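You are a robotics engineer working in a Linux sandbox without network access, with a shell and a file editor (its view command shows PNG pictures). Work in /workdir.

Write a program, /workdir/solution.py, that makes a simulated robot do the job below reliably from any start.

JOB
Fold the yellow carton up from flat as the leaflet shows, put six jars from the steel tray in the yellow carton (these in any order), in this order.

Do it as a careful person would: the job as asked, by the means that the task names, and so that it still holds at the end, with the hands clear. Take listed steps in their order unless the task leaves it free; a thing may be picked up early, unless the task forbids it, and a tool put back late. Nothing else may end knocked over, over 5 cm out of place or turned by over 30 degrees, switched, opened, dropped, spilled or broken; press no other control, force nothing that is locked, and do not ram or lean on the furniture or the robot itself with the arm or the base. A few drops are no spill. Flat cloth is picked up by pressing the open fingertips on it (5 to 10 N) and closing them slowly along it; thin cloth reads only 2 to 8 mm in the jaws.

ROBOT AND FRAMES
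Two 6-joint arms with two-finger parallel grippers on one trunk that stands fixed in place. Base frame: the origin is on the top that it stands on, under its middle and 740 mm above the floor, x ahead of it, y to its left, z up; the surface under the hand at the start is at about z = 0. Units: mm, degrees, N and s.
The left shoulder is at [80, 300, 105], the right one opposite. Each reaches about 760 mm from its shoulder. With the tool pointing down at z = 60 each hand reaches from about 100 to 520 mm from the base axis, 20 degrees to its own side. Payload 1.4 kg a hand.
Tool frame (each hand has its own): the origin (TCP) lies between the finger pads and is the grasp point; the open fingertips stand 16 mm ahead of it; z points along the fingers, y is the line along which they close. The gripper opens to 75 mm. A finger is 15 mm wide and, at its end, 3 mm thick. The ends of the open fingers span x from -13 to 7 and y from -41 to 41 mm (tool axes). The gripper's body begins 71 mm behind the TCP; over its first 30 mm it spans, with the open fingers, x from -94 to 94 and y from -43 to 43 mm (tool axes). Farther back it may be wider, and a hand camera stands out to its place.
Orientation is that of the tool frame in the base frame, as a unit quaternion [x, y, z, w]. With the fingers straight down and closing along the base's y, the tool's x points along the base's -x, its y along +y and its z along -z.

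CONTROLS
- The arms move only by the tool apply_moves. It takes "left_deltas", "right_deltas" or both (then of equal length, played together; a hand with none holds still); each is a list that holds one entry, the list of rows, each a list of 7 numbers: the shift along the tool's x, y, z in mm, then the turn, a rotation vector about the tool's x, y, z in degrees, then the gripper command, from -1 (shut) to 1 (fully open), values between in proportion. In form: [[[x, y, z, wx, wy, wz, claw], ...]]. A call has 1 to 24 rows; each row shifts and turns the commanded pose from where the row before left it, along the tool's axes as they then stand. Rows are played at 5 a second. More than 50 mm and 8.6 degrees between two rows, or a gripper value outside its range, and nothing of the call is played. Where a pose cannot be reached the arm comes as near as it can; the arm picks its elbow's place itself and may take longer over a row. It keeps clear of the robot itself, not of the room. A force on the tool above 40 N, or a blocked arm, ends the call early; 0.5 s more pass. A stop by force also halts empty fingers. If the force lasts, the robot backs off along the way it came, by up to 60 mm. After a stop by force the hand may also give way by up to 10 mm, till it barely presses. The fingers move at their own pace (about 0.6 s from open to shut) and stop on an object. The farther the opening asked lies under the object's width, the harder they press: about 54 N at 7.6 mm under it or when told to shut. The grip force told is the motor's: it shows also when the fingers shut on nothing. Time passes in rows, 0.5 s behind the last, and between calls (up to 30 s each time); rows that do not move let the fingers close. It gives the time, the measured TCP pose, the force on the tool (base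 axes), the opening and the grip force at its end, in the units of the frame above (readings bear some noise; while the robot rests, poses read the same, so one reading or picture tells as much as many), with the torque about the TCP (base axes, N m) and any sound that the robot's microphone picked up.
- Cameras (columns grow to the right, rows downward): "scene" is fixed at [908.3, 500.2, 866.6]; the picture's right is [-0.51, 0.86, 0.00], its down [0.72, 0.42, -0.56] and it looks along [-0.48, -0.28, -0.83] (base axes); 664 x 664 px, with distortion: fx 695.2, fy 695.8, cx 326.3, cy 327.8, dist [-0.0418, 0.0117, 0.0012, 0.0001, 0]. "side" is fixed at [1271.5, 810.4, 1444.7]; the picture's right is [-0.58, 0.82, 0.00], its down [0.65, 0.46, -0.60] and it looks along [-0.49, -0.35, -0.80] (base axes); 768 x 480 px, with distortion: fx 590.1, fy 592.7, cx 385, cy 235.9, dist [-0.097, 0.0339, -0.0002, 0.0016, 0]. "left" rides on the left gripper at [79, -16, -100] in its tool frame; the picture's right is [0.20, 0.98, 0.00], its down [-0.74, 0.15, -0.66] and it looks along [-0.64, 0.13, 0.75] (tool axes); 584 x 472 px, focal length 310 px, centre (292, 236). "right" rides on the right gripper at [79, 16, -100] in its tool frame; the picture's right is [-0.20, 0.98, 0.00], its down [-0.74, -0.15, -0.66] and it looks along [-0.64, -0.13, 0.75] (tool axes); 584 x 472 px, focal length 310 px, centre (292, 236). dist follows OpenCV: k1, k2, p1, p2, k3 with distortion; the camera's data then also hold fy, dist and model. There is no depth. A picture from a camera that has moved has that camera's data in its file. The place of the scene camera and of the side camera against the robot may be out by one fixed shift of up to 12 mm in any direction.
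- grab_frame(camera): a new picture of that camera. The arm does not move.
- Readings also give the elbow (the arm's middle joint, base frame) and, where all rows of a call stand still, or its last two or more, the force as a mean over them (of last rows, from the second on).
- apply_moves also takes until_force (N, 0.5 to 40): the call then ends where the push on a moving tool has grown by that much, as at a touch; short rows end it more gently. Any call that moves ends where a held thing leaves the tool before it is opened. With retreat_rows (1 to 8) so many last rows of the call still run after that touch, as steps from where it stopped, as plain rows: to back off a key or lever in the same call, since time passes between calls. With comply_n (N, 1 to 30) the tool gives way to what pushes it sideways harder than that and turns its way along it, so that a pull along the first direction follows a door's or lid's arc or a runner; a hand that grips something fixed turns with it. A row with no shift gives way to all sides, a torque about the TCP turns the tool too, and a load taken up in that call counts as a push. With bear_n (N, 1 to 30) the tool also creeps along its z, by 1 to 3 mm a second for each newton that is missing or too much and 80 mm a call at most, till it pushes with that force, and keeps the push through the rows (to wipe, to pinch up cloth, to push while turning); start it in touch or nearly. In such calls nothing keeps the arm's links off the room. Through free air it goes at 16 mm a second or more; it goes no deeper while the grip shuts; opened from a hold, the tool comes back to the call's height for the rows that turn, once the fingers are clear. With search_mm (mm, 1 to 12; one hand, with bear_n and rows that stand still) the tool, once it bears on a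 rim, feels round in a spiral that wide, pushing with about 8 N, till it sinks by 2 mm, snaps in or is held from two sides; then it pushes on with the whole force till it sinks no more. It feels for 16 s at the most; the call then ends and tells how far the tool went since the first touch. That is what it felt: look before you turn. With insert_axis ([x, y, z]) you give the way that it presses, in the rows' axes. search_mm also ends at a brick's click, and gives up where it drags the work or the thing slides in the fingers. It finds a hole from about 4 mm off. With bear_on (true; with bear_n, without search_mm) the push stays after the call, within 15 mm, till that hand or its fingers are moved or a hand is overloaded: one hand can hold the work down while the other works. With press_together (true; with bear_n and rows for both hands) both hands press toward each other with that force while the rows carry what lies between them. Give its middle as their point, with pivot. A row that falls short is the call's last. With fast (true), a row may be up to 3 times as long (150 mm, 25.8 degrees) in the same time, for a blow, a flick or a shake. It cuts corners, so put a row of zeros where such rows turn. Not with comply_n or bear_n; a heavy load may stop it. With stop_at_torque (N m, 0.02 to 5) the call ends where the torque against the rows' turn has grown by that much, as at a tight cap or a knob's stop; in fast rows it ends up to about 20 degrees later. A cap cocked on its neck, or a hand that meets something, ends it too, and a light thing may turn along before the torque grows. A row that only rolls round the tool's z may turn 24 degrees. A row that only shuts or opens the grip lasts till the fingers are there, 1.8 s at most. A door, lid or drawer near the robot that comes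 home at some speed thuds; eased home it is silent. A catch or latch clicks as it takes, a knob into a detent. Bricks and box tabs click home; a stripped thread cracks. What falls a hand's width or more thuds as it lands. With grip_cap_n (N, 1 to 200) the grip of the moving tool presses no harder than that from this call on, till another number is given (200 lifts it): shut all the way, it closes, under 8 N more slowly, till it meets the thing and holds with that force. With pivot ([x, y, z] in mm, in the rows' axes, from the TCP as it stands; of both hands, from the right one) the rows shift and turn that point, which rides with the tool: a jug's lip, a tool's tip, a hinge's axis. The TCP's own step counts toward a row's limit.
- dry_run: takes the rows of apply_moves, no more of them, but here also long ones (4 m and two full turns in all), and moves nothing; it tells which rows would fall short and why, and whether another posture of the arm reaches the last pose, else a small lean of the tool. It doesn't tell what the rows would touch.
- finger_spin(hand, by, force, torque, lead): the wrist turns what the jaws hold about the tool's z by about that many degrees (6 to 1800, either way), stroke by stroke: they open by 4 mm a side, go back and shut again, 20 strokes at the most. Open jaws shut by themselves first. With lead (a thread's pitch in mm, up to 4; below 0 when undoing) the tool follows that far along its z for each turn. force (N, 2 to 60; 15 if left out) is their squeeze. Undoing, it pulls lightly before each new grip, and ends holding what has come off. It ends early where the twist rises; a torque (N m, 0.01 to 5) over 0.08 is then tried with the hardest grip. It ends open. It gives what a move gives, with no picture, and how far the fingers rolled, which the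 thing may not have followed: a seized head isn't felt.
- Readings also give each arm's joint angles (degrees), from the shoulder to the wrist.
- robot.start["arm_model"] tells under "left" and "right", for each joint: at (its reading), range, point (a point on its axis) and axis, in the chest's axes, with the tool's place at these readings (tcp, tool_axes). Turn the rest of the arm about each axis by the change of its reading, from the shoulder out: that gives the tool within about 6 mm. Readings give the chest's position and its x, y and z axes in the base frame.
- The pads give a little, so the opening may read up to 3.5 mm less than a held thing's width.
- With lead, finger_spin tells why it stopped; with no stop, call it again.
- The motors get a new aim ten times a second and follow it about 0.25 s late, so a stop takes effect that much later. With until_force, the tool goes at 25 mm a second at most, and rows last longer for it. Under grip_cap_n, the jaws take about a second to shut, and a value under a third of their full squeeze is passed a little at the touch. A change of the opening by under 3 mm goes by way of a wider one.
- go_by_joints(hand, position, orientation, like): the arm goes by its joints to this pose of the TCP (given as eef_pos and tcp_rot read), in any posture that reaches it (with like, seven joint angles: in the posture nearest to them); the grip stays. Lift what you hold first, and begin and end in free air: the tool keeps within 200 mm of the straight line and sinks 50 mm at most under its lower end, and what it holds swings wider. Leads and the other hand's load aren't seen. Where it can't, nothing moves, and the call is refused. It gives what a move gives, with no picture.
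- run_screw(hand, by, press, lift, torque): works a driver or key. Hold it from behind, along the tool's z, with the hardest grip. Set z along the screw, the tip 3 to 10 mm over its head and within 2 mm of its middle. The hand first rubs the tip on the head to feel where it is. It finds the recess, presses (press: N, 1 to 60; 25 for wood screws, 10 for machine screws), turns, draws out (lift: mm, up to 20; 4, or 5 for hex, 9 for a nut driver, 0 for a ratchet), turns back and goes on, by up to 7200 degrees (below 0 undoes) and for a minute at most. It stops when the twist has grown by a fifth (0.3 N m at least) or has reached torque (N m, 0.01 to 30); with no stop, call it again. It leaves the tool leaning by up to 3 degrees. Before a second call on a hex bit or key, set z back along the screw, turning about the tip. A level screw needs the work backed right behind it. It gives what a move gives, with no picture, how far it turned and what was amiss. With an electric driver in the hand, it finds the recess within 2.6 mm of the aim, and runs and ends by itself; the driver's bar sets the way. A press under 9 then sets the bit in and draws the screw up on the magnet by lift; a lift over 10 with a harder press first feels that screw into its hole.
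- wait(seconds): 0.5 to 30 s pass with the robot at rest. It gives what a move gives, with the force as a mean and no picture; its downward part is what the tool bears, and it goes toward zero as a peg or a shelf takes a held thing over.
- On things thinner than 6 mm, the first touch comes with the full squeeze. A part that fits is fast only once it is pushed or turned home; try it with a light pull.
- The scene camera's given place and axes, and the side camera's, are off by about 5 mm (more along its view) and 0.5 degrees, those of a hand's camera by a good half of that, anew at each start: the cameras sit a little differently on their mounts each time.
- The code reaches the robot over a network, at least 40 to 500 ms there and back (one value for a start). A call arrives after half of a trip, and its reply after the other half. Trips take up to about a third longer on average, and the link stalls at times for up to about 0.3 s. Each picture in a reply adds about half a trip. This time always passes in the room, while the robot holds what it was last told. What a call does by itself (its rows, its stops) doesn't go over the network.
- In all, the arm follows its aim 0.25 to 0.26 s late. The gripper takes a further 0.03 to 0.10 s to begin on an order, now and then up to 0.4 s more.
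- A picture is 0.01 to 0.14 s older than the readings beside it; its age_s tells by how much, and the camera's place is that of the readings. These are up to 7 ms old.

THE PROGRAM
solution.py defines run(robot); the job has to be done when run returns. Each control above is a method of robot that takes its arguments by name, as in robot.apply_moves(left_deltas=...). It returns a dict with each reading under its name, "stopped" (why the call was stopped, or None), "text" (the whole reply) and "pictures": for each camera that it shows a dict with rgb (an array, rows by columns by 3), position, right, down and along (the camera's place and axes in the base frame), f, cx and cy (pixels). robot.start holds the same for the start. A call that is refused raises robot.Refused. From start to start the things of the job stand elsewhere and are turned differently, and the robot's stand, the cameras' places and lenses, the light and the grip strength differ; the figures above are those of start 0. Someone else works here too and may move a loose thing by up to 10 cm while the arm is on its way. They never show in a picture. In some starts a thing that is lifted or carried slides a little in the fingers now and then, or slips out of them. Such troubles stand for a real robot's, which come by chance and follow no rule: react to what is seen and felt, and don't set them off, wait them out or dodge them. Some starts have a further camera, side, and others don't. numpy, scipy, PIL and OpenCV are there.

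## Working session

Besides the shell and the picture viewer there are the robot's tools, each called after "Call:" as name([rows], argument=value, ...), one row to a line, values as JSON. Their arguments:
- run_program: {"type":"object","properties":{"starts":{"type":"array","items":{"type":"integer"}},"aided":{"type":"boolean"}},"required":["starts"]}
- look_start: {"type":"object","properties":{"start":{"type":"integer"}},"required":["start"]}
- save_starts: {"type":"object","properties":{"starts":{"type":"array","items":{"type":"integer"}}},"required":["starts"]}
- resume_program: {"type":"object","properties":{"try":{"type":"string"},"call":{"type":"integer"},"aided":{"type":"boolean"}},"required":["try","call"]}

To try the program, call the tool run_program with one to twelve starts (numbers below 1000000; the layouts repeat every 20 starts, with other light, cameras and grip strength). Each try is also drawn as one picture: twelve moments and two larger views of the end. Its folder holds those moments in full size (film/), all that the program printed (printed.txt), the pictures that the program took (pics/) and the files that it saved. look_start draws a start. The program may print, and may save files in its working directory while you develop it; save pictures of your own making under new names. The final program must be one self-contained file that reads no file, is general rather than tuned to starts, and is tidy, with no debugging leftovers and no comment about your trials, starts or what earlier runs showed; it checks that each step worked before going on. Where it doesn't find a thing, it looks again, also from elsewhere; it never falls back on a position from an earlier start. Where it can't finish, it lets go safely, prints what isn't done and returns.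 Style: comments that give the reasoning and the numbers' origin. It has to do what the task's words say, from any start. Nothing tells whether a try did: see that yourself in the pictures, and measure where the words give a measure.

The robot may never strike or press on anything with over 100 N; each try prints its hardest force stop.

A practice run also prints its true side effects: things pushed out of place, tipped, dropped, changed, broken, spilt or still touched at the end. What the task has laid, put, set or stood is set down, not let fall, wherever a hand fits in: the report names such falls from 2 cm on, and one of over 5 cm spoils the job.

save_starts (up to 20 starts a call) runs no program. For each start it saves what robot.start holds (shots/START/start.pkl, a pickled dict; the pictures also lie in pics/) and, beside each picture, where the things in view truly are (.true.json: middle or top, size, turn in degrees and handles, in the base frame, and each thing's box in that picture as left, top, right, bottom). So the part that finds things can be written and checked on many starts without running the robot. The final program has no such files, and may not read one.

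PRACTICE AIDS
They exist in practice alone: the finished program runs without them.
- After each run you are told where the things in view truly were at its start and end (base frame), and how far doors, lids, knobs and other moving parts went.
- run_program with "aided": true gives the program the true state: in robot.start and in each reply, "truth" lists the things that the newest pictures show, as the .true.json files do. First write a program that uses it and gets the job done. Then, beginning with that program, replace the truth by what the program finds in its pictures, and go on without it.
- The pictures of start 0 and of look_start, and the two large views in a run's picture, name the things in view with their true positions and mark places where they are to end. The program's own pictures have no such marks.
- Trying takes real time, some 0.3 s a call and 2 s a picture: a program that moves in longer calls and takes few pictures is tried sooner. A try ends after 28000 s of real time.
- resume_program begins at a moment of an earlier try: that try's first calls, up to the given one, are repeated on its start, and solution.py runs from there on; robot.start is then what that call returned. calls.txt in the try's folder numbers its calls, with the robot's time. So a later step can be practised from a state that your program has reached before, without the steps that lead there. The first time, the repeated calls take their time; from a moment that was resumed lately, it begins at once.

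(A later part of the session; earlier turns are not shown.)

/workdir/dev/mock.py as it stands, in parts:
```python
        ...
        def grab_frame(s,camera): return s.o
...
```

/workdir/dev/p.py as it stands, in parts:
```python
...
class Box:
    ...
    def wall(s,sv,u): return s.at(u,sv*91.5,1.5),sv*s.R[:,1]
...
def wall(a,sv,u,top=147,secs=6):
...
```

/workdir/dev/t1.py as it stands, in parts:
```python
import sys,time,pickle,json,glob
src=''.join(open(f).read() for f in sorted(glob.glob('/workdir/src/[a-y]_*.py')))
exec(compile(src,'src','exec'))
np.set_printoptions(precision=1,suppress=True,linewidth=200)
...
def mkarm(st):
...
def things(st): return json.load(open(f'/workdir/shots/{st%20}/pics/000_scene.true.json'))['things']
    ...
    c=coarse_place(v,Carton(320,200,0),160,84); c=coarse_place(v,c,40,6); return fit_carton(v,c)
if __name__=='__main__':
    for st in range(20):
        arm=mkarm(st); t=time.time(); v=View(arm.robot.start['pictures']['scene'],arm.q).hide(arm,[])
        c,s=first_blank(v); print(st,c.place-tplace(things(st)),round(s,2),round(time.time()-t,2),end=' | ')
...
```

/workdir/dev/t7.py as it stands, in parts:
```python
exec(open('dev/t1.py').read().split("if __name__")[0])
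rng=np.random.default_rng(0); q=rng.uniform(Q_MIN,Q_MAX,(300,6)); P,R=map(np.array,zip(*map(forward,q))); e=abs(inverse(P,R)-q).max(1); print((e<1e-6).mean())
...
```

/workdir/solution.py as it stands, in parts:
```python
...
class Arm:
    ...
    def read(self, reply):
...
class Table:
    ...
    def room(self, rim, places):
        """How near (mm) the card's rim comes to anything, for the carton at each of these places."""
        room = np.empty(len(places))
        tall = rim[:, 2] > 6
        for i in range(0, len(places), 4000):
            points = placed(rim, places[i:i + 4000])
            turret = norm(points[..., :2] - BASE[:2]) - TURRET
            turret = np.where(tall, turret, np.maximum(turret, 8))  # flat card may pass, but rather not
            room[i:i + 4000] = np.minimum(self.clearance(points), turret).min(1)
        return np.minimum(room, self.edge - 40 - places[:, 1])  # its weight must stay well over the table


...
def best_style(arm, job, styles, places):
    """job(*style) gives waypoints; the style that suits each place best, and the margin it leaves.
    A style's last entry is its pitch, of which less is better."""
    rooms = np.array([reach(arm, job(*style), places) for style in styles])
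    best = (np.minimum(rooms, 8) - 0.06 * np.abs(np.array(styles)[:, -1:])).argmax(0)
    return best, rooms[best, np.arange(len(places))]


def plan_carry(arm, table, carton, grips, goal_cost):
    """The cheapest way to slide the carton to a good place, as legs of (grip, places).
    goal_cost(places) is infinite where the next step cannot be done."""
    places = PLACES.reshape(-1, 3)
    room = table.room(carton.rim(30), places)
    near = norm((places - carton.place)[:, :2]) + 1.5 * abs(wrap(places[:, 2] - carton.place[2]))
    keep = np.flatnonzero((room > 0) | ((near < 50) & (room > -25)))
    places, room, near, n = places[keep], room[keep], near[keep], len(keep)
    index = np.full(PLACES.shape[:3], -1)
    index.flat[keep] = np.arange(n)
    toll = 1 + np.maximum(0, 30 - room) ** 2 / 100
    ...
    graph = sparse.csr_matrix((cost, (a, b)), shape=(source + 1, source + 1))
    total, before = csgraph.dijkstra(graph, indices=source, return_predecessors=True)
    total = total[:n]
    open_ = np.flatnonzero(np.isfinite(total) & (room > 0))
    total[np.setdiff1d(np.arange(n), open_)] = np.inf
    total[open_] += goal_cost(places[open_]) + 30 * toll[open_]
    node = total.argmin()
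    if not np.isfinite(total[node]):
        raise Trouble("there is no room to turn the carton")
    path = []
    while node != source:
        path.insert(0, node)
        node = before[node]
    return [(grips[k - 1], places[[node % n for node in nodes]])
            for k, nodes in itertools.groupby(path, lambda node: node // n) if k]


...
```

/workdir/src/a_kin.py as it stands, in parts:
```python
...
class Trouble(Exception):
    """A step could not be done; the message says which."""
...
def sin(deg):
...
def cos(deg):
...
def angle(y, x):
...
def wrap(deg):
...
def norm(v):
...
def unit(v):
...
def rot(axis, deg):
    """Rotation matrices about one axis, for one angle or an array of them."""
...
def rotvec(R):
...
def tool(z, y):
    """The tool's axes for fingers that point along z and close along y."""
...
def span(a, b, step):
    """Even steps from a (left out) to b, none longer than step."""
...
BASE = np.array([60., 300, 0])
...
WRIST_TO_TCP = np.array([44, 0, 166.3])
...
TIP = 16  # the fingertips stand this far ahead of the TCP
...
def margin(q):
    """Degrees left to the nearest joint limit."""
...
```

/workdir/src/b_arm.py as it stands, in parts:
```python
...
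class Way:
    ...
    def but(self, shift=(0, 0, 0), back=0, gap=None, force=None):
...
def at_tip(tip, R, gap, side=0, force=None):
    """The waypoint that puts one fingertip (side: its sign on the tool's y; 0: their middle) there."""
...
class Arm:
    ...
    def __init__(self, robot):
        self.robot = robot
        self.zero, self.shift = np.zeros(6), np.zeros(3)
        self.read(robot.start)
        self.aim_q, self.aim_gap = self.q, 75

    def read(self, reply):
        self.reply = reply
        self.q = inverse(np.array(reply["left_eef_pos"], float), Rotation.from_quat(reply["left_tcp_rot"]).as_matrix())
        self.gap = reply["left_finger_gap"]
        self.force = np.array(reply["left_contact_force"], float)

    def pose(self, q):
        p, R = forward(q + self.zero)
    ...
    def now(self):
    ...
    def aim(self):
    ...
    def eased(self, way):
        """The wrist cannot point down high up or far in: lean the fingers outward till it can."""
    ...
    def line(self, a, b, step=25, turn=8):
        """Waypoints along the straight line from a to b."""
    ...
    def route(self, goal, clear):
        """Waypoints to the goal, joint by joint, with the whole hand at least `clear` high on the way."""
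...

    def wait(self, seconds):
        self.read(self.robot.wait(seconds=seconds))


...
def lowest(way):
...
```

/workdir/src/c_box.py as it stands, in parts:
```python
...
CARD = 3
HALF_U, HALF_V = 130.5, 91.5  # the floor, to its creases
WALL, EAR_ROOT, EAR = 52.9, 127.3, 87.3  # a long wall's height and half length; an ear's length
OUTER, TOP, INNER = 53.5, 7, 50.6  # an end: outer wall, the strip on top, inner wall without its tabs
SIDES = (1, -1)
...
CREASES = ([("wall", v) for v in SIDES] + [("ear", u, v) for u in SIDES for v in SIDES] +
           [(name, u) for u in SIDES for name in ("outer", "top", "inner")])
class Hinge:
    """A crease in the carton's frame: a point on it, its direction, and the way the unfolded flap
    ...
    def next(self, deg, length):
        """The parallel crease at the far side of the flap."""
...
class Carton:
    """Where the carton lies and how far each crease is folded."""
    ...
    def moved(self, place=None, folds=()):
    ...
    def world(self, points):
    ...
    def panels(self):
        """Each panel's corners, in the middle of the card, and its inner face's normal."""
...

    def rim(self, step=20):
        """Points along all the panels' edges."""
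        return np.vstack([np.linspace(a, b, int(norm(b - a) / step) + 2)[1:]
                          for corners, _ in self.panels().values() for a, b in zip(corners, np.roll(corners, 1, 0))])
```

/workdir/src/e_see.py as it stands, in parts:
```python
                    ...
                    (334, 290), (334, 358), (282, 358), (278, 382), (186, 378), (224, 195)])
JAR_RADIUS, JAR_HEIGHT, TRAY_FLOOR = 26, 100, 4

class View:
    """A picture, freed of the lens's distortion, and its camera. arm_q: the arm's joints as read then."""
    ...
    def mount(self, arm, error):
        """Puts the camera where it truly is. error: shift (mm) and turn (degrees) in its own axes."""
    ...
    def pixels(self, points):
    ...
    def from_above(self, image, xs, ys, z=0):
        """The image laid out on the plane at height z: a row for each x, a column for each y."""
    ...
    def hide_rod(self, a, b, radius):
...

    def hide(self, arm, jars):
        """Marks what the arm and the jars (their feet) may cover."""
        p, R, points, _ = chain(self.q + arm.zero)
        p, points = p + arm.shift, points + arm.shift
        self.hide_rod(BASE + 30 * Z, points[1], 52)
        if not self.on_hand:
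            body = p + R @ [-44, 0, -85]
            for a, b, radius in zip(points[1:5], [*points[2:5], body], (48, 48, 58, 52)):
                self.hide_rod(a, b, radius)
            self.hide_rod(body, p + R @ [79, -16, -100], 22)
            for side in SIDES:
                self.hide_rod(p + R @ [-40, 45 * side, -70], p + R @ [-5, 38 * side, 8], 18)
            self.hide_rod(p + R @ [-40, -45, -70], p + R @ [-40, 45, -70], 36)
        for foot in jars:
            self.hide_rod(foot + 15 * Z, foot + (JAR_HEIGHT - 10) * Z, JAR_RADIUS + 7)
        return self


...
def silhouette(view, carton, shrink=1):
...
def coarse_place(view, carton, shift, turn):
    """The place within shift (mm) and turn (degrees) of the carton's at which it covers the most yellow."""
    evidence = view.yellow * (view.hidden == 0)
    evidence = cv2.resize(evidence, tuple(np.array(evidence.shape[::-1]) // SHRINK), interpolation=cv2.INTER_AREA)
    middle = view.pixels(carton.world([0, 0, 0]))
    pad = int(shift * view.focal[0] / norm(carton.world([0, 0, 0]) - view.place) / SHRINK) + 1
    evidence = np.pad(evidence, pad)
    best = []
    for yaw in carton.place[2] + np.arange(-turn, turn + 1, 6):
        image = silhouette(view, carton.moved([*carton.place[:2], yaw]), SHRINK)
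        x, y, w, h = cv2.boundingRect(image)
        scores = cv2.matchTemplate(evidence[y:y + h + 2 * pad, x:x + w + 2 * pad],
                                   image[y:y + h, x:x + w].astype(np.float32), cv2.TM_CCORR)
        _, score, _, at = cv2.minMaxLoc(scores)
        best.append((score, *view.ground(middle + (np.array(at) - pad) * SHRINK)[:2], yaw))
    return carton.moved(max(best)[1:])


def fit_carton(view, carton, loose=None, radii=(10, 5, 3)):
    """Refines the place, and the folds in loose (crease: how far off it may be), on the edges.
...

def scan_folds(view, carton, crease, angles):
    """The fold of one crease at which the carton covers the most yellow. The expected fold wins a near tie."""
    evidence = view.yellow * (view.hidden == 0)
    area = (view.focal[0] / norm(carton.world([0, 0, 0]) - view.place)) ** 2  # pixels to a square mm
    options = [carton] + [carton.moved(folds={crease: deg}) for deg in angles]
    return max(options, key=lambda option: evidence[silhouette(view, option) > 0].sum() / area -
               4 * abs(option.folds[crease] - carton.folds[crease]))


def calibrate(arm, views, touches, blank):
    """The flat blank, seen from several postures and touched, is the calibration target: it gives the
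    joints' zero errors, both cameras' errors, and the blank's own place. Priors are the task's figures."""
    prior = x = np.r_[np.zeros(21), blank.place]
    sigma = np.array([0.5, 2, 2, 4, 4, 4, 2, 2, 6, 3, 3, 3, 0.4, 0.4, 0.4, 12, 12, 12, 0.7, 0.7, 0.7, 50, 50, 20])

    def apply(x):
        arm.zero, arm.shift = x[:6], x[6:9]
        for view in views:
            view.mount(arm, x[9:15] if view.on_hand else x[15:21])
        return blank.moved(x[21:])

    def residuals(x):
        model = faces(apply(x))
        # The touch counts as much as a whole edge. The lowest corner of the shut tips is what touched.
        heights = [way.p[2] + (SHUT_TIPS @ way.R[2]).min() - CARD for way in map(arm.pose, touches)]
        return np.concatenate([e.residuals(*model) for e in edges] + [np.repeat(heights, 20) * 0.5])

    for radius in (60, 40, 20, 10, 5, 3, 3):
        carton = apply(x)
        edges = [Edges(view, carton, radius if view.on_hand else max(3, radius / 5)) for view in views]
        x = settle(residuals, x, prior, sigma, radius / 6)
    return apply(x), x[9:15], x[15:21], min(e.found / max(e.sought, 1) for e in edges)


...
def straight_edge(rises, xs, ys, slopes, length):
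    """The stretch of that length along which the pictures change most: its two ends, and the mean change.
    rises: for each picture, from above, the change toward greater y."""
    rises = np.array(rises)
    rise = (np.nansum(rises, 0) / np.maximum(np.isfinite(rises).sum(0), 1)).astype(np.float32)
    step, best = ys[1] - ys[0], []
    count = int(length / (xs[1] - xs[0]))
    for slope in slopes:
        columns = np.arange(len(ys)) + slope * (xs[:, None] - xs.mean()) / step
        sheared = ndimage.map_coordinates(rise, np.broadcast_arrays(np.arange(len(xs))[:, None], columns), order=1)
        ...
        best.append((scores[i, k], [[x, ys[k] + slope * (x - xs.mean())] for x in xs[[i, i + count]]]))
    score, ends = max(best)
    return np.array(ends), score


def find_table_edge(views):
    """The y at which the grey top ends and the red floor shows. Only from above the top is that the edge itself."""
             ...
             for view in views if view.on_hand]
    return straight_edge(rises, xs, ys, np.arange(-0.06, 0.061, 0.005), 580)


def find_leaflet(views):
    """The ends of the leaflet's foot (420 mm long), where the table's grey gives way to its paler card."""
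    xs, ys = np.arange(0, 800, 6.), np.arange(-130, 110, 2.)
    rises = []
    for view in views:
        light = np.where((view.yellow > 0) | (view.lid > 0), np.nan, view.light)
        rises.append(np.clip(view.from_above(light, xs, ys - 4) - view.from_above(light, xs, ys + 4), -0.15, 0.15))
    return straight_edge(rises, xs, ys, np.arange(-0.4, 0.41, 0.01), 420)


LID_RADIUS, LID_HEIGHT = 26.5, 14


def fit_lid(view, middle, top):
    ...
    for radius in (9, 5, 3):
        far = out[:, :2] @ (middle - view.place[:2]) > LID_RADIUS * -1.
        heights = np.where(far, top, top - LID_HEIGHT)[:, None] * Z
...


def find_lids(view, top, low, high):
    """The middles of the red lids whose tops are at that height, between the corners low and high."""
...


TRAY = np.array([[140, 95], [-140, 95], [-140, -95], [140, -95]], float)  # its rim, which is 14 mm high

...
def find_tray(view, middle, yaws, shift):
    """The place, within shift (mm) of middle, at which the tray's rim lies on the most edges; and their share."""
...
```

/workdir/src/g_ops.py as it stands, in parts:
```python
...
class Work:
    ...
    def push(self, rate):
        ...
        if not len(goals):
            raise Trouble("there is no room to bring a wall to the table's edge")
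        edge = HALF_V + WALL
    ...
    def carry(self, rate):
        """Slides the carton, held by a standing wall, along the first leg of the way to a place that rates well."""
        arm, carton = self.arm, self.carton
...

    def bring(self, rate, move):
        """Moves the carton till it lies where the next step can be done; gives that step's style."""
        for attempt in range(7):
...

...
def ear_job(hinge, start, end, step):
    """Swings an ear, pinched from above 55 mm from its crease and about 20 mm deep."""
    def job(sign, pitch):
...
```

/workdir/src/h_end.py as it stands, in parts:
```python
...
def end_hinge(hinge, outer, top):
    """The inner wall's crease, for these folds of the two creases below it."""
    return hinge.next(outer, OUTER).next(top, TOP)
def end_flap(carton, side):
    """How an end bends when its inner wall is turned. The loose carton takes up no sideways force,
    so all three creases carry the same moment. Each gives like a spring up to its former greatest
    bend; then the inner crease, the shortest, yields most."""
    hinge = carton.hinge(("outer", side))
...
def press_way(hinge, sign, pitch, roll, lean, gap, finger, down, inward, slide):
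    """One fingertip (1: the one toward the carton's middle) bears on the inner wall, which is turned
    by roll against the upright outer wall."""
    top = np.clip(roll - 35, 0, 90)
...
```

```bash
cd /workdir; tail -22 runs/023_start8/solution.py; cut -c1-200 runs/023_start8/log.txt | sed 's/  */ /g'; cut -c1-200 runs/022_start8/log.txt | sed 's/  */ /g' | tail -12
cat > dev/t4.py <<'E'
exec(open('dev/t1.py').read().replace('sorted(glob','sorted(glob').split("if __name__")[0].replace("exec(compile(src,","src=src.replace('xs, ys, 12)','xs, ys, ZT)'); exec(compile(src,"))
for ZT in (12,4):
  o=[]
  for st in range(20):
    T=things(st); arm=mkarm(st)
    v=View(arm.robot.start['pictures']['scene'],arm.q); L=find_lids(v,104,(400,-200),(950,360))
    v.hide(arm,np.c_[L,[4]*len(L)])
    p,sc=find_tray(v,L.mean(0),np.arange(0,180,3),60)
    c,size,a=cv2.minAreaRect(L.astype('f4')); a=(a+90*(size[0]<size[1]))%180
    o.append([*(p[:2]-L.mean(0)),(p[2]-a+90)%180-90,sc*100])
  print(ZT); print(np.array(o).round().astype(int).T)
E
python3 dev/t4.py
```

```text
        s.table=Table(s.edge,[tray,np.array([[-200,-300],[800,-300],[800,10],[-200,10.]]),np.array([[65*cos(a),65*sin(a)] for a in range(0,360,20)])])
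        log('   look: guess',guess.place,'->',s.carton.place,fstr(s.carton.folds))
def guard(f):
    def run(robot):
        spy=Spy(robot); arm=H['arm']=Arm(spy)
        h=restore(spy,arm)
        if not MOCK: arm.zero=np.array([-0.08,-0.59,0.93,-3.27,0.15,2.95]); arm.shift=np.array([-9.5,0.2,2.6])
        eyes=H['eyes']=TrueEyes(spy,h=h); w=Work(arm,eyes)
        try: f(w,arm,spy)
        except Exception as e: log('FAIL',[(x.name,x.line[:60]) for x in traceback.extract_tb(e.__traceback__)[1:5]],repr(e))
        pickle.dump(SHOTS,open('shots.pkl','wb')); log('real',round(time.time()-T0))
    return run
CALL=67
@guard
def run(w,arm,spy):
    here=arm.aim.but(gap=0)
    arm.play([here]*3, insist=True, grip_cap_n=9); log(arm.reply['text'], arm.reply.keys())
    for f in (6,12,18):
        arm.play([here.but(force=-f*Z)]*2, insist=True)
    arm.play([here.but(gap=70)]*2, grip_cap_n=200)
    w.let_go(70,50)
    spy.grab_frame(camera='scene');spy.grab_frame(camera='left')
resume 66 1.24 189.5 191.8
 look: guess [ 352. 260. -293.] -> [ 357. 261. -293.] w+86 w-85 e-+90 e--90 o-90 t-71 i-109
68 193s run p [302 143 38] e [ 0 -2 11] f [1 0 0] g 9.1 | [ 358 259 -293] z4 t1 i-109 o-90 t-71 e-+90 e--90 w+86 w-85
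clock: 193.0
left_eef_pos: [303.8, 148.5, 37.8]
left_tcp_rot: [0.224, 0.975, -0.003, 0.003]
left_contact_force: [1.1, -0.2, 0.2]
left_mean force: [0.99, -0.27, -0.69]
left_torque: [-0.05, 0.01, 0.0]
left_finger_gap: 9.1
left_grasp_force: 12.0
left_joint angles: [31.0, 15.5, 0.0, 107.0, 57.1, 89.8, 5.1]
left_elbow: [136.7, 251.3, 356.0]
right_eef_pos: [397.6, -296.9, 126.4]
right_tcp_rot: [0.001, 1.0, 0.002, -0.015]
right_contact_force: [0.6, -0.1, 0.3]
right_mean force: [0.08, 0.39, -0.02]
right_torque: [0.01, -0.03, 0.0]
right_finger_gap: 74.9
right_grasp_force: 0.1
right_joint angles: [0.3, 26.5, 0.0, 71.8, 83.4, 89.8, 0.5]
right_elbow: [198.0, -298.9, 341.0]
left joints allow a turn about the tool's z of: [130.0, -120.0]
chest position: [0.1, 0.2, 105.0]
chest axes: [[1.0, 0.0, 0.0], [0.0, 1.0, 0.0], [0.0, 0.0, 1.0]] dict_keys(['stopped', 'text', 'clock', 'left_eef_pos', 'left_tcp_rot', 'left_contact_force', 'left_mean force', 'left_torque', 'left_fin
69 194s run p [300 144 34] e [ 2 -4 17] f [1 0 2] g 9.1 | [ 356 260 -293] i-108 o-90 t-72 e-+90 e--90 w+86 w-85
70 195s run p [300 143 34] e [ 6 -7 25] f [-2 1 7] g 9.1 | [ 356 260 -293] i-107 o-90 t-73 e-+90 e--90 w+86 w-85
71 196s run p [300 144 33] e [ 11 -10 32] f [-2 1 13] g 9.2 | [ 356 260 -293] i-100 o-90 t-80 e-+90 e--90 w+86 w-85 heard: click, click
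72 197s run p [300 143 37] e [-1 -2 10] f [ 0 0 -3] g 69.9 | [ 356 260 -293] i-99 o-90 t-80 e-+90 e--90 w+86 w-85
73 198s let_go p [299 144 88] e [-1 -1 11] f [-4 4 -3] g 69.9 | [ 356 260 -293] t-80 i-99 o-90 e-+90 e--90 w+86 w-85
real 189
58 175s roll_end p [313 177 83] e [-1 -1 1] f [-2 -2 1] g 1.9 | [ 353 257 -294] i-36 t-24 o-91 e-+93 e--93 w+79 w-78
59 181s roll_end p [316 182 64] e [-2 -7 9] f [-3 -2 2] g 0.0 | [ 354 259 -293] i-31 t-74 o-91 e-+92 e--93 w+84 w-84
60 183s roll_end p [300 144 64] e [3 1 6] f [-1 2 3] g 72.5 | [ 355 262 -294] t-80 i-30 o-86 e-+89 e--89 w+84 w-84
61 185s roll_end p [302 154 50] e [ 1 -2 6] f [-4 3 3] g 46.0 | [ 352 257 -294] i-31 t-90 o-89 e-+91 e--91 w+85 w-85
62 186s roll_end p [301 152 41] e [ 1 -2 11] f [ 1 -1 5] g 31.8 | [ 352 258 -293] i-45 t-98 o-88 e-+90 e--90 w+86 w-86
63 187s roll_end p [300 151 39] e [ 0 -2 18] f [-6 4 0] g 30.6 | [ 351 258 -293] i-50 o-88 t-97 e-+90 e--90 w+86 w-86 stopped in row 3 (left hand): the held thing left the tool; the commanded po
64 188s roll_end p [301 150 30] e [ 1 -3 9] f [ 0 -1 6] g 28.3 | [ 351 258 -293] i-57 o-89 t-98 e-+90 e--90 w+86 w-86
66 190s roll_end p [301 150 30] e [0 5 3] f [-2 0 2] g 17.1 | [ 354 264 -293] i-90 o-89 t-78 e-+90 e--90 w+85 w-85
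67 191s roll_end p [301 148 30] e [-1 4 3] f [0 1 2] g 8.3 | [ 356 266 -294] z5 t1 o-90 i-110 t-70 e-+90 e--90 w+85 w-85
69 193s let_go p [299 147 73] e [ 0 2 -4] f [-3 3 -2] g 70.3 | [ 355 264 -293] t-70 i-109 o-90 e-+90 e--90 w+85 w-85
 look: guess [ 352. 260. -293.] -> [ 355. 264. -293.] w+85 w-85 e-+90 e--90 o-90 t-70 i-109
real 127
12
[[ 2  5 10 18 10  2 12  8  5  2  5  8  2  2 15 10  2 10  5  2]
 [-5  0 -5  0 -2  8 10  2  0 -2  0 -5 -2 -5  2 -2 -5  0  0  0]
 [-1 -1  0  1  1  0 -1  2  1  0  2  0 -2  0 -1  0 -1 -1 -1  1]
 [54 51 56 56 56 51 53 51 51 58 50 47 57 48 66 48 50 50 49 59]]
4
[[ 2  5  2 10  8  0  5  5  0  5  2  5  5 -2 10  8  5  0  5  0]
 [-8 -2 -5  0 -2  5  2  0  0  0  0 -5  0 -8  2 -8 -5 -5 -5  2]
 [-1 -1  0  1  1  0  2  2  1  0  2  0  1  0 -1  0  2 -1 -1 -2]
 [54 51 56 58 57 50 52 51 51 58 50 48 61 50 65 52 52 51 50 60]]
```

```bash
cd /workdir; rm src/g_ops.py src/h_end.py
cat > src/d_plan.py <<'E'
# ---------------------------------------------------------------- room on the table

class Block:
    """An upright thing to keep clear of: a rectangle at a place (x, y, yaw), grown all round by a rounding.
    With lean it slopes back, toward its own -y."""

    def __init__(self, place, half=(0, 0), rounding=0, height=999, lean=0):
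        self.place, self.half, self.rounding, self.height, self.lean = place, half, rounding, height, lean

    def distance(self, points):
        x, y, z = points[..., 0] - self.place[0], points[..., 1] - self.place[1], points[..., 2]
        c, s = cos(self.place[2]), sin(self.place[2])
        u, v = abs(c * x + s * y) - self.half[0], abs(c * y - s * x + self.lean * z) - self.half[1]
        flat = np.hypot(np.maximum(u, 0), np.maximum(v, 0)) + np.minimum(np.maximum(u, v), 0) - self.rounding
        return np.where(z > self.height, np.hypot(np.maximum(flat, 0), z - self.height), flat)


POLE = Block((0, 0, 0), rounding=65)  # the trunk's foot
TURRET = Block(BASE, rounding=52, height=150)  # the arm's own foot and shoulder; only flat card passes under them
# Balls that fill the hand (tool x, y, z and radius): rails, motor, wrist, the camera and its bracket.
BALLS = np.array([(-75, -20, -62, 25), (-75, 20, -62, 25), (-25, -18, -78, 27), (-25, 18, -78, 27), (-44, 0, -115, 42),
                  (-44, 0, -166, 48), (80, -16, -107, 19), (40, -10, -112, 16)], float)
PLACES = np.stack(np.meshgrid(np.arange(190, 481, 10.), np.arange(130, 331, 10.), np.arange(0, 360, 7.5),
                              indexing="ij"), -1)


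class Table:
    """The y of the table's left edge, and the things that stand on it."""

    def __init__(self, edge, blocks):
        self.edge, self.blocks = edge, blocks

    def plus(self, blocks):
        return Table(self.edge, self.blocks + blocks)

    def clearance(self, points):
        return np.min([block.distance(points) for block in self.blocks], 0)

    def hand_room(self, p, R, balls=BALLS):
        """How near (mm) the hand comes to anything, for one pose or arrays of poses."""
        points = p[..., None, :] + balls[:, :3] @ np.swapaxes(R, -1, -2)
        return (np.minimum(self.clearance(points), points[..., 2]) - balls[:, 3]).min(-1)

    def room(self, rim, places):
        """How near (mm) the card's rim comes to anything, for the carton at each of these places."""
        room = np.empty(len(places))
        for i in range(0, len(places), 3000):
            points = placed(rim, places[i:i + 3000])
            turret = TURRET.distance(points)
            turret = np.where(rim[:, 2] > 6, turret, np.maximum(turret, 8))  # flat card may pass, but rather not
            room[i:i + 3000] = np.minimum(self.clearance(points), turret).min(1)
        return np.minimum(room, self.edge - 40 - places[:, 1])  # its weight must stay well over the table


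def placed(points, places):
    """Points of a thing's own frame in the base frame, for each of several places."""
    return np.asarray(points, float) @ rot(Z, -places[:, 2]) + (places * [1, 1, 0])[:, None]


def apart(a, b, lever):
    """How far two places differ (mm), a turn counted at that lever."""
    return norm((a - b)[..., :2]) + np.radians(abs(wrap(a[..., 2] - b[..., 2]))) * lever


def ease(arm, p, R):
    """The joints for these poses, and their margin; less where the hand crowds the arm's own foot."""
    q = arm.joints(p, R)
    crowded = np.minimum(norm(p[..., :2] - BASE[:2]) - 140, norm((p - R @ WRIST_TO_TCP - BASE)[..., :2]) - 90)
    return q, np.minimum(margin(q), crowded / 5)


def reach(arm, table, ways, places):
    """The least margin (degrees, or 3 mm of room for each) over waypoints of the carton's frame, for several places."""
    room, alive, roll = np.full(len(places), 99.), np.arange(len(places)), np.nan
    turns = rot(Z, places[:, 2])
    for way in ways:
        p, R = turns[alive] @ way.p + places[alive] * [1, 1, 0], turns[alive] @ way.R
        q, spare = ease(arm, p, R)
        spare[abs(q[:, 5] - roll) > 120] = -99  # the roll cannot wrap round
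        ok = spare > 0
        if way.p[2] > 25:  # lower than that, the hand works beyond the table's edge
            spare[ok] = np.minimum(spare[ok], table.hand_room(p[ok], R[ok], BALLS[[0, 1, 5, 6]]) / 3 + 1)
        room[alive] = np.minimum(room[alive], spare)
        alive, roll = alive[ok], q[ok, 5]
    return room


def best_style(arm, table, job, styles, places):
    """job(*style) gives waypoints; the style that suits each place best, and the margin it leaves.
    A style's last entry is its pitch, of which less is better."""
    rooms = np.array([reach(arm, table, job(*style), places) for style in styles])
    best = (np.minimum(rooms, 8) - 0.06 * np.abs(np.array(styles)[:, -1:])).argmax(0)
    return best, rooms[best, np.arange(len(places))]


def plan_carry(arm, table, carton, grips, goal_cost):
    """The cheapest way to slide the carton to a good place, as legs of (grip, places).
    goal_cost(places) is infinite where the next step cannot be done."""
    places = PLACES.reshape(-1, 3)
    room = table.room(carton.rim(), places)
    near = apart(places, carton.place, 85)
    keep = np.flatnonzero((room > 0) | ((near < near.min() + 50) & (room > -25)))
    places, room, near, n = places[keep], room[keep], near[keep], len(keep)
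    index = np.full(PLACES.shape[:3], -1, np.int32)
    index.flat[keep] = np.arange(n)
    toll = 1 + np.maximum(0, 30 - room) ** 2 / 100
    padded = np.pad(np.pad(index, ((1, 1), (1, 1), (0, 0)), constant_values=-1), ((0, 0), (0, 0), (1, 1)), "wrap")
    cells = np.array(np.unravel_index(keep, index.shape)) + 1
    held = [reach(arm, table, [grip, grip.but(back=25)], places) > 3 for grip in grips]
    source, links = n * (len(grips) + 1), []
    for k, ok in enumerate(held, 1):  # layer 0: let go; layer k: held by grip k
        here = np.flatnonzero(ok).astype(np.int32)
        for step in itertools.product((-1, 0, 1), repeat=3):
            there = padded[tuple(cells[:, here] + np.array(step)[:, None])]
            good = (there >= 0) & ok[there] & any(step)
            length = norm(np.array(step) * [10, 10, 15])
            links.append((k * n + here[good], k * n + there[good], length * toll[there[good]]))
        links += [(here, k * n + here, np.full(len(here), 400.)), (k * n + here, here, np.ones(len(here)))]
        first = here[near[here] < near.min() + 15]
        links.append((np.full_like(first, source), k * n + first, 3 * near[first] + 1))
    a, b, cost = map(np.concatenate, zip(*links))
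    graph = sparse.csr_matrix((cost, (a, b)), shape=(source + 1, source + 1))
    total, before = csgraph.dijkstra(graph, indices=source, return_predecessors=True)
    goals = np.flatnonzero(np.isfinite(total[:n]) & (room > 0))
    total = total[goals] + goal_cost(places[goals]) + 30 * toll[goals]
    if not np.isfinite(total).any():
        raise Trouble("there is no room to turn the carton")
    node, path = goals[total.argmin()], []
    while node != source:
        path.insert(0, node)
        node = before[node]
    return [(grips[k - 1], places[[node % n for node in nodes]])
            for k, nodes in itertools.groupby(path, lambda node: node // n) if k]


SHOVE_STEP = 8


def shoved(place, spot, heading, gyration):
    """The places that a flat thing goes through while a finger that sticks to it pushes straight on.
    gyration: the mean distance of its friction from its middle."""
    track = [np.array(place, float)]
    for _ in range(26):
        lever = rot(Z, track[-1][2]) @ spot
        turn = (lever[0] * heading[1] - lever[1] * heading[0]) * SHOVE_STEP / (gyration ** 2 + lever @ lever)
        track.append(track[-1] + [*(heading[:2] * SHOVE_STEP + turn * lever[1::-1] * [1, -1]), np.degrees(turn)])
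    return np.array(track)


def plan_shove(place, spots, gyration, blocked, price):
    """The best straight push on one of the spots (point and way to press, in the thing's frame): where
    it begins, the way to press, where it ends, and the place that this gives the thing.
    blocked(places, fingertips, way to press) and price(places) rate each step of a push."""
    options = []
    for spot, inward in spots:
        start, inward = placed([spot], place[None])[0, 0], rot(Z, place[2]) @ inward
        for slant in (-30, -15, 0, 15, 30):
            heading = rot(Z, slant) @ inward
            track = shoved(place, np.array(spot, float), heading, gyration)
            tips = start + np.arange(len(track))[:, None] * SHOVE_STEP * heading
            steps = np.arange(2, np.append(blocked(track, tips, inward), True).argmax())
            if len(steps):
                costs = price(track[steps]) + 0.5 * steps * SHOVE_STEP + 2 * abs(slant)
                k = steps[costs.argmin()]
                options.append((costs.min(), start, inward, tips[k], track[k]))
    if not options:
        raise Trouble("there is no room to push")
    return min(options, key=lambda option: option[0])[1:]


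E
python3 - <<'E'
s=open('src/c_box.py').read()
old=s[s.index('    def rim(self, step=20):'):]
new='''    def rim(self):
        """Points along the edges of the flaps, which hem in the floor, at most 45 mm apart."""
        points = np.vstack([np.linspace(a, b, int(norm(b - a) / 45) + 2)[1:]
                            for name, (corners, _) in self.panels().items() if name[0] not in ("floor", "top", "tab")
                            for a, b in zip(corners, np.roll(corners, 1, 0))])
        return points[np.sort(np.unique(np.round(points / [14, 14, 30]), axis=0, return_index=True)[1])]

    def walls(self):
        """The finished carton's four walls."""
        return ([Block([*self.world([0, v * HALF_V, 0])[:2], self.place[2]], (HALF_U, 0), 3, 57) for v in SIDES] +
                [Block([*self.world([u * (HALF_U - 3), 0, 0])[:2], self.place[2]], (0, HALF_V), 6, 57) for u in SIDES])


'''
open('src/c_box.py','w').write(s.replace(old,new))

s=open('src/b_arm.py').read()
s=s.replace('''        self.zero, self.shift = np.zeros(6), np.zeros(3)
''','''        self.zero, self.shift, self.clicks = np.zeros(6), np.zeros(3), 0
''')
s=s.replace('''        self.force = np.array(reply["left_contact_force"], float)
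''','''        self.force = np.array(reply["left_contact_force"], float)
        self.clicks += reply.get("text", "").count("click")
''')
open('src/b_arm.py','w').write(s)

s=open('src/e_see.py').read()
s=s.replace('''    def hide(self, arm, jars):
        """Marks what the arm and the jars (their feet) may cover."""''','''    def hide(self, arm, jars=(), leaflet=None):
        """Marks what the arm and the jars may cover, and the leaflet, whose drawings are yellow too."""''')
s=s.replace('''        for foot in jars:
            self.hide_rod(foot + 15 * Z, foot + (JAR_HEIGHT - 10) * Z, JAR_RADIUS + 7)
''','''        for jar in jars:
            self.hide_rod(np.r_[jar, 20], np.r_[jar, JAR_TOP - 10], JAR_RADIUS + 7)
        if leaflet is not None and not self.on_hand:
            face = placed([[-215, 90, 10], [215, 90, 10], [215, -60, 270], [-215, -60, 270]], leaflet[None])[0]
            cv2.fillPoly(self.hidden, [np.round(self.pixels(face)).astype(np.int32)], 1)
''')
s=s.replace('JAR_RADIUS, JAR_HEIGHT, TRAY_FLOOR = 26, 100, 4','JAR_RADIUS, JAR_TOP = 26.5, 104  # with its lid, standing on the tray')
old=s[s.index('def scan_folds('):s.index('def calibrate(')]
new='''def likeliest(view, carton, options):
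    """Of the carton as expected and these other folds, the one that covers the most yellow.
    The expected folds win a near tie."""
    evidence = view.yellow * (view.hidden == 0)
    area = (view.focal[0] / norm(carton.world([0, 0, 0]) - view.place)) ** 2  # pixels to a square mm

    def score(folds):
        change = max([abs(deg - carton.folds[crease]) for crease, deg in folds.items()], default=0)
        return evidence[silhouette(view, carton.moved(folds=folds)) > 0].sum() / area - 4 * change
    return carton.moved(folds=max([{}] + options, key=score))


'''
s=s.replace(old,new)
s=s.replace('''        _, score, _, at = cv2.minMaxLoc(scores)
        best.append((score,''','''        # Where the arm hides much, many places score alike; then the nearest is meant.
        scores -= 0.3 * np.hypot(*(np.indices(scores.shape) - pad)) + 0.1 * abs(yaw - carton.place[2])
        _, score, _, at = cv2.minMaxLoc(scores)
        best.append((score,''')
old=s[s.index('def find_leaflet(views):'):s.index('LID_RADIUS, LID_HEIGHT')]
new='''def find_leaflet(views):
    """The place of the leaflet (420 x 193 mm), from its foot, where the table's grey gives way to paler card."""
    xs, ys = np.arange(0, 800, 6.), np.arange(-130, 110, 2.)
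    rises = []
    for view in views:
        light = np.where((view.yellow > 0) | (view.lid > 0), np.nan, view.light)
        rises.append(np.clip(view.from_above(light, xs, ys - 4) - view.from_above(light, xs, ys + 4), -0.15, 0.15))
    a, b = straight_edge(rises, xs, ys, np.arange(-0.4, 0.41, 0.01), 420)
    yaw = angle(*(b - a)[::-1])
    return np.r_[(a + b) / 2 - 96 * (rot(Z, yaw) @ Y)[:2], yaw]


'''
s=s.replace(old,new)
s=s.replace('''    score, ends = max(best)
    return np.array(ends), score''','''    return np.array(max(best)[1])''')
s=s.replace('''its two ends, and the mean change.''','''its two ends.''')
s=s.replace("return straight_edge(rises, xs, ys, np.arange(-0.06, 0.061, 0.005), 580)","return straight_edge(rises, xs, ys, np.arange(-0.06, 0.061, 0.005), 580)[:, 1].mean()")
s=s.replace('LID_RADIUS, LID_HEIGHT = 26.5, 14','LID_HEIGHT = 14').replace('LID_RADIUS * -1.','-JAR_RADIUS').replace('LID_RADIUS','JAR_RADIUS')
old=s[s.index('TRAY = np.array'):]
new='''TRAY, RIM = np.array([140., 95]), 14  # half its length and width; its rim's height
TRAY_CORNERS = np.array([[1, 1, 0], [-1, 1, 0], [-1, -1, 0], [1, -1, 0]]) * np.r_[TRAY, 0]
TRAY_JARS = np.array([[u, v, 0] for u in (-87, 0, 87) for v in (-43.5, 43.5)])  # how the jars are set out on it


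def find_tray(view, middle, yaws, shift, jars):
    """The place, within shift (mm) of middle, at which the tray's rim lies on the most edges."""
    cell = 2.5
    xs, ys = (np.arange(-shift - 175, shift + 176, cell) + at for at in middle)
    slopes = np.nan_to_num(np.gradient(view.from_above(view.light, xs, ys, 3))).astype(np.float32)
    best = []
    for yaw in yaws:
        corners = (TRAY_CORNERS @ rot(Z, -yaw))[:, :2]
        score = 0
        for k in (0, 1):  # each pair of sides counts only the edges that run along it
            across = unit(corners[k + 1] - corners[k + 2])
            edges = np.minimum(abs(np.tensordot(across, slopes, 1)) / 0.12, 1).astype(np.float32)
            mask = np.zeros((141, 141), np.float32)
            for a, b in (corners[k:k + 2], -corners[k:k + 2]):
                cv2.line(mask, *np.round(np.array([a, b])[:, ::-1] / cell + 70).astype(int).tolist(), 1, 2)
            score = score + cv2.matchTemplate(edges, mask, cv2.TM_CCORR) / mask.sum()
        _, top, _, (k, i) = cv2.minMaxLoc(score)
        best.append((top, xs[i + 70], ys[k + 70], yaw))
    place = np.array(max(best)[1:])
    # The bright rim is hard to pin down; jars that stand where they were set out tell the place better.
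    offsets = (jars[:, None] - placed(TRAY_JARS, place[None])[..., :2]).reshape(-1, 2)
    if (norm(offsets) < 25).sum() > 3:
        place[:2] += np.median(offsets[norm(offsets) < 25], 0)
    return place


'''
s=s.replace(old,new)
open('src/e_see.py','w').write(s)
E
cat > src/f_eyes.py <<'E'
# ---------------------------------------------------------------- what is known of the scene

# Postures (joint angles) from which the hand camera sees the blank, the table's edge and the leaflet.
# They differ widely in every joint, so that each joint's zero error shows.
SURVEY = np.array([[-18, 17, 100, 82, 41, 48], [-27, 5, 96, 79, 48, 103], [-25, -5, 80, 80, 50, 90],
                   [-12, -36, 124, 82, 53, 79], [10, -40, 110, 84, 90, 0], [40, 1, 106, 82, 105, -9]], float)
ASIDE = np.array([[-60, -36, 124, 82, 90, 0], [10, -40, 110, 84, 90, 0]], float)  # out of the scene camera's way
END = ("outer", "top", "inner")
# What an end may look like: flat, lifted, sprung back from a roll, half rolled, tucked in.
END_STATES = [(0, 0, 0), (25, 0, 0), (50, 0, 0), (70, 0, 0), (50, 15, 20), (50, 35, 25), (52, 55, 25), (55, 55, 55),
              (75, 70, 50), (90, 80, 100)]


def fold_options(creases):
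    """The other ways in which these creases may have been left."""
    if creases[0][0] == "outer":
        return [dict(zip(creases, state)) for state in END_STATES]
    return [{creases[0]: deg} for deg in range(0, 111, 10)]


def end_creases(side):
    return [(name, side) for name in END]


class Eyes:
    """Keeps track of the carton, the jars, the tray, the leaflet and the table's edge."""

    def __init__(self, arm):
        self.arm = arm
        self.errors = {"left": np.zeros(6), "scene": np.zeros(6)}
        self.jars, self.leaflet = np.zeros((0, 2)), None

    def snap(self, camera="scene"):
        picture = self.arm.robot.grab_frame(camera=camera)["pictures"][camera]
        return View(picture, self.arm.q).mount(self.arm, self.errors[camera])

    def masked(self, view):
        return view.hide(self.arm, self.jars, self.leaflet)

    def go(self, joints):
        way = self.arm.pose(joints)
        self.arm.play(self.arm.route(way, 130) + [way])

    def find_blank(self, view):
        self.jars = find_lids(view, JAR_TOP)
        blank = coarse_place(self.masked(view), Carton(320, 200, 0), 160, 84)
        return fit_carton(view, coarse_place(view, blank, 40, 6))[0]

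    def touch(self, blank):
        """The joints' readings with the shut fingertips resting on the blank."""
        arm = self.arm
        down = at_tip(blank.world([0, 0, CARD]), tool(-Z, Y), 0)
        down = arm.eased(down)
        up = arm.eased(down.but(35 * Z))
        arm.play(arm.route(up, 40) + arm.line(up, down.but(force=-8 * Z), 12) + [down.but(force=-8 * Z)])
        for deeper in (8, 16):
            if arm.now.p[2] < arm.aim.p[2] + 7:  # nothing holds the hand back yet
                arm.play([down.but(-deeper * Z, force=-8 * Z)] * 2)
        joints = arm.q
        arm.play([up])
        return joints

    def survey(self):
        """Finds everything, and the errors of the arm and the cameras."""
        arm = self.arm
        for _ in range(3):
            blank = self.find_blank(self.snap())
            touches, views = [self.touch(blank)], []
            for k, joints in enumerate(SURVEY):
                self.go(joints)
                views += [self.masked(self.snap(camera)) for camera in ("left", "scene")[:1 + (k in (0, 3, 5))]]
            first, *_, last = [self.find_blank(view) for view in views if not view.on_hand]
            if apart(first.place, last.place, 150) > 8:
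                continue  # somebody has moved it meanwhile
            self.carton, self.errors["left"], self.errors["scene"], share = calibrate(arm, views, touches, last)
            if share > 0.5:
                break
            arm.zero, arm.shift, self.errors = np.zeros(6), np.zeros(3), dict.fromkeys(self.errors, np.zeros(6))
        else:
            raise Trouble("the flat carton was not found")
        self.edge, self.leaflet = find_table_edge(views), find_leaflet(views)
        self.jars = find_lids(views[-1], JAR_TOP)
        if not len(self.jars):
            raise Trouble("the jars were not found")
        self.tray = find_tray(views[-1], np.median(self.jars, 0), np.arange(0, 180, 3), 100, self.jars)

    def table(self, tray=True, but=None):
        """The things to keep clear of, without the jar that stands at `but`."""
        blocks = [POLE, Block(self.leaflet, (220, 96), lean=0.5, height=270)] + [Block(self.tray, TRAY, 0, RIM)] * tray
        return Table(self.edge, blocks + [Block([*jar, 0], rounding=JAR_RADIUS, height=JAR_TOP) for jar in self.jars
                                          if but is None or norm(jar - but) > 20])

    def match(self, guess, creases=()):
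        """The carton in a new picture, and the share of its outline that the picture confirms."""
        view = self.snap()
        self.jars = find_lids(view, JAR_TOP)
        carton = coarse_place(self.masked(view), guess, 130, 36)
        if creases:
            carton = likeliest(view, fit_carton(view, carton, radii=(6, 3))[0], fold_options(creases))
        loose = {crease: 4 for crease, deg in carton.folds.items() if deg > 5}
        return fit_carton(view, carton, {**loose, **dict.fromkeys(creases, 10)})

    def look(self, guess, creases=()):
        """Finds the carton again after a step that should have left it as guessed, but may have left these
        creases otherwise. Where the picture does not bear that out, the arm steps aside for another."""
        seen = [self.match(guess, creases)]
        for joints in ASIDE:
            if seen[-1][1] < 0.75:
                self.go(joints)
                seen.append(self.match(guess, creases))
        self.carton, share = max(seen, key=lambda result: result[1])
        if share < 0.5:
            raise Trouble("the carton is not to be made out")

    def confirm(self):
        """Checks, with the hand about to take hold, that the carton still lies where it was seen."""
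        carton, share = self.match(self.carton)
        if share > 0.6 and apart(carton.place, self.carton.place, 130) > 9:
            self.carton = carton
            raise Trouble("the carton has been moved")


E
sed -i 's/^def find_lids(view, top, low, high):/def find_lids(view, top, low=(120, -150), high=(920, 380)):/' src/e_see.py
cat > src/g_fold.py <<'E'
# ---------------------------------------------------------------- moves on the card
# All in the carton's frame. A style is (place along the crease, sign, pitch), as in Hinge.grip.
# A crease gives like a spring up to its greatest bend so far and keeps about 0.6 of what goes beyond 17 degrees.

SLOPE = 38  # the fingers' slope when they take a flat flap; the wrist allows little less
WALL_DEPTH, WALL_BEND = 24, 146  # bent further, the hand meets the floor
EAR_BEND = 160
END_LENGTH = OUTER + TOP + INNER
END_DEPTH, END_BEND = 68, 97  # the pinch spans the two upper creases, so that only the lowest gives; more wedges the walls apart
INNER_DEPTH, ROLL = 27, 152
INNER_GRIP = INNER - INNER_DEPTH
WALL_STYLES = list(itertools.product((-90, -45, 0, 45, 90), SIDES, range(-30, 31, 10)))
END_STYLES = list(itertools.product((0,), SIDES, range(-30, 31, 10)))
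EAR_STYLES = list(itertools.product(SIDES, (-15, 0, 15)))


def catch_ways(hinge, length, depth, start, place, sign, pitch):
    """Takes a flap, folded by start, that overhangs the table: in from outside with one finger beneath it,
    then up and shut together, so that its edge stays where it first lay on that finger."""
    slope = max(SLOPE, start + 8)
    out, up = hinge.flap(slope)
    held = hinge.grip(slope, length - depth, place, sign, pitch)

    def lifted(deg, spare=0):
        edge = hinge.point + place * hinge.along + length * hinge.flap(deg)[0]
        gap = min(75, CARD + depth * sin(slope - deg) / cos(slope - deg) + spare)
        return at_tip(edge - depth * out - up * CARD / 2, held.R, gap, -sign)

    beyond, above = hinge.flap(start)
    under = lifted(start, 26).but(-9 * above)
    shut = [lifted(deg) for deg in np.linspace(start, slope - 8, 4)]
    return [under.but(beyond * (depth * cos(slope - start) + 12)), under, shut[0]] + shut + [held] * 2


def bend_ways(flap, start, end, radius, place, sign, pitch, step=8):
    """Swings a pinched panel. flap(deg) gives its crease and that crease's fold when the panel slopes by deg."""
    return [hinge.grip(fold, radius, place, sign, pitch).but(2 * Z) for hinge, fold in map(flap, span(start, end, step))]


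def plain(hinge):
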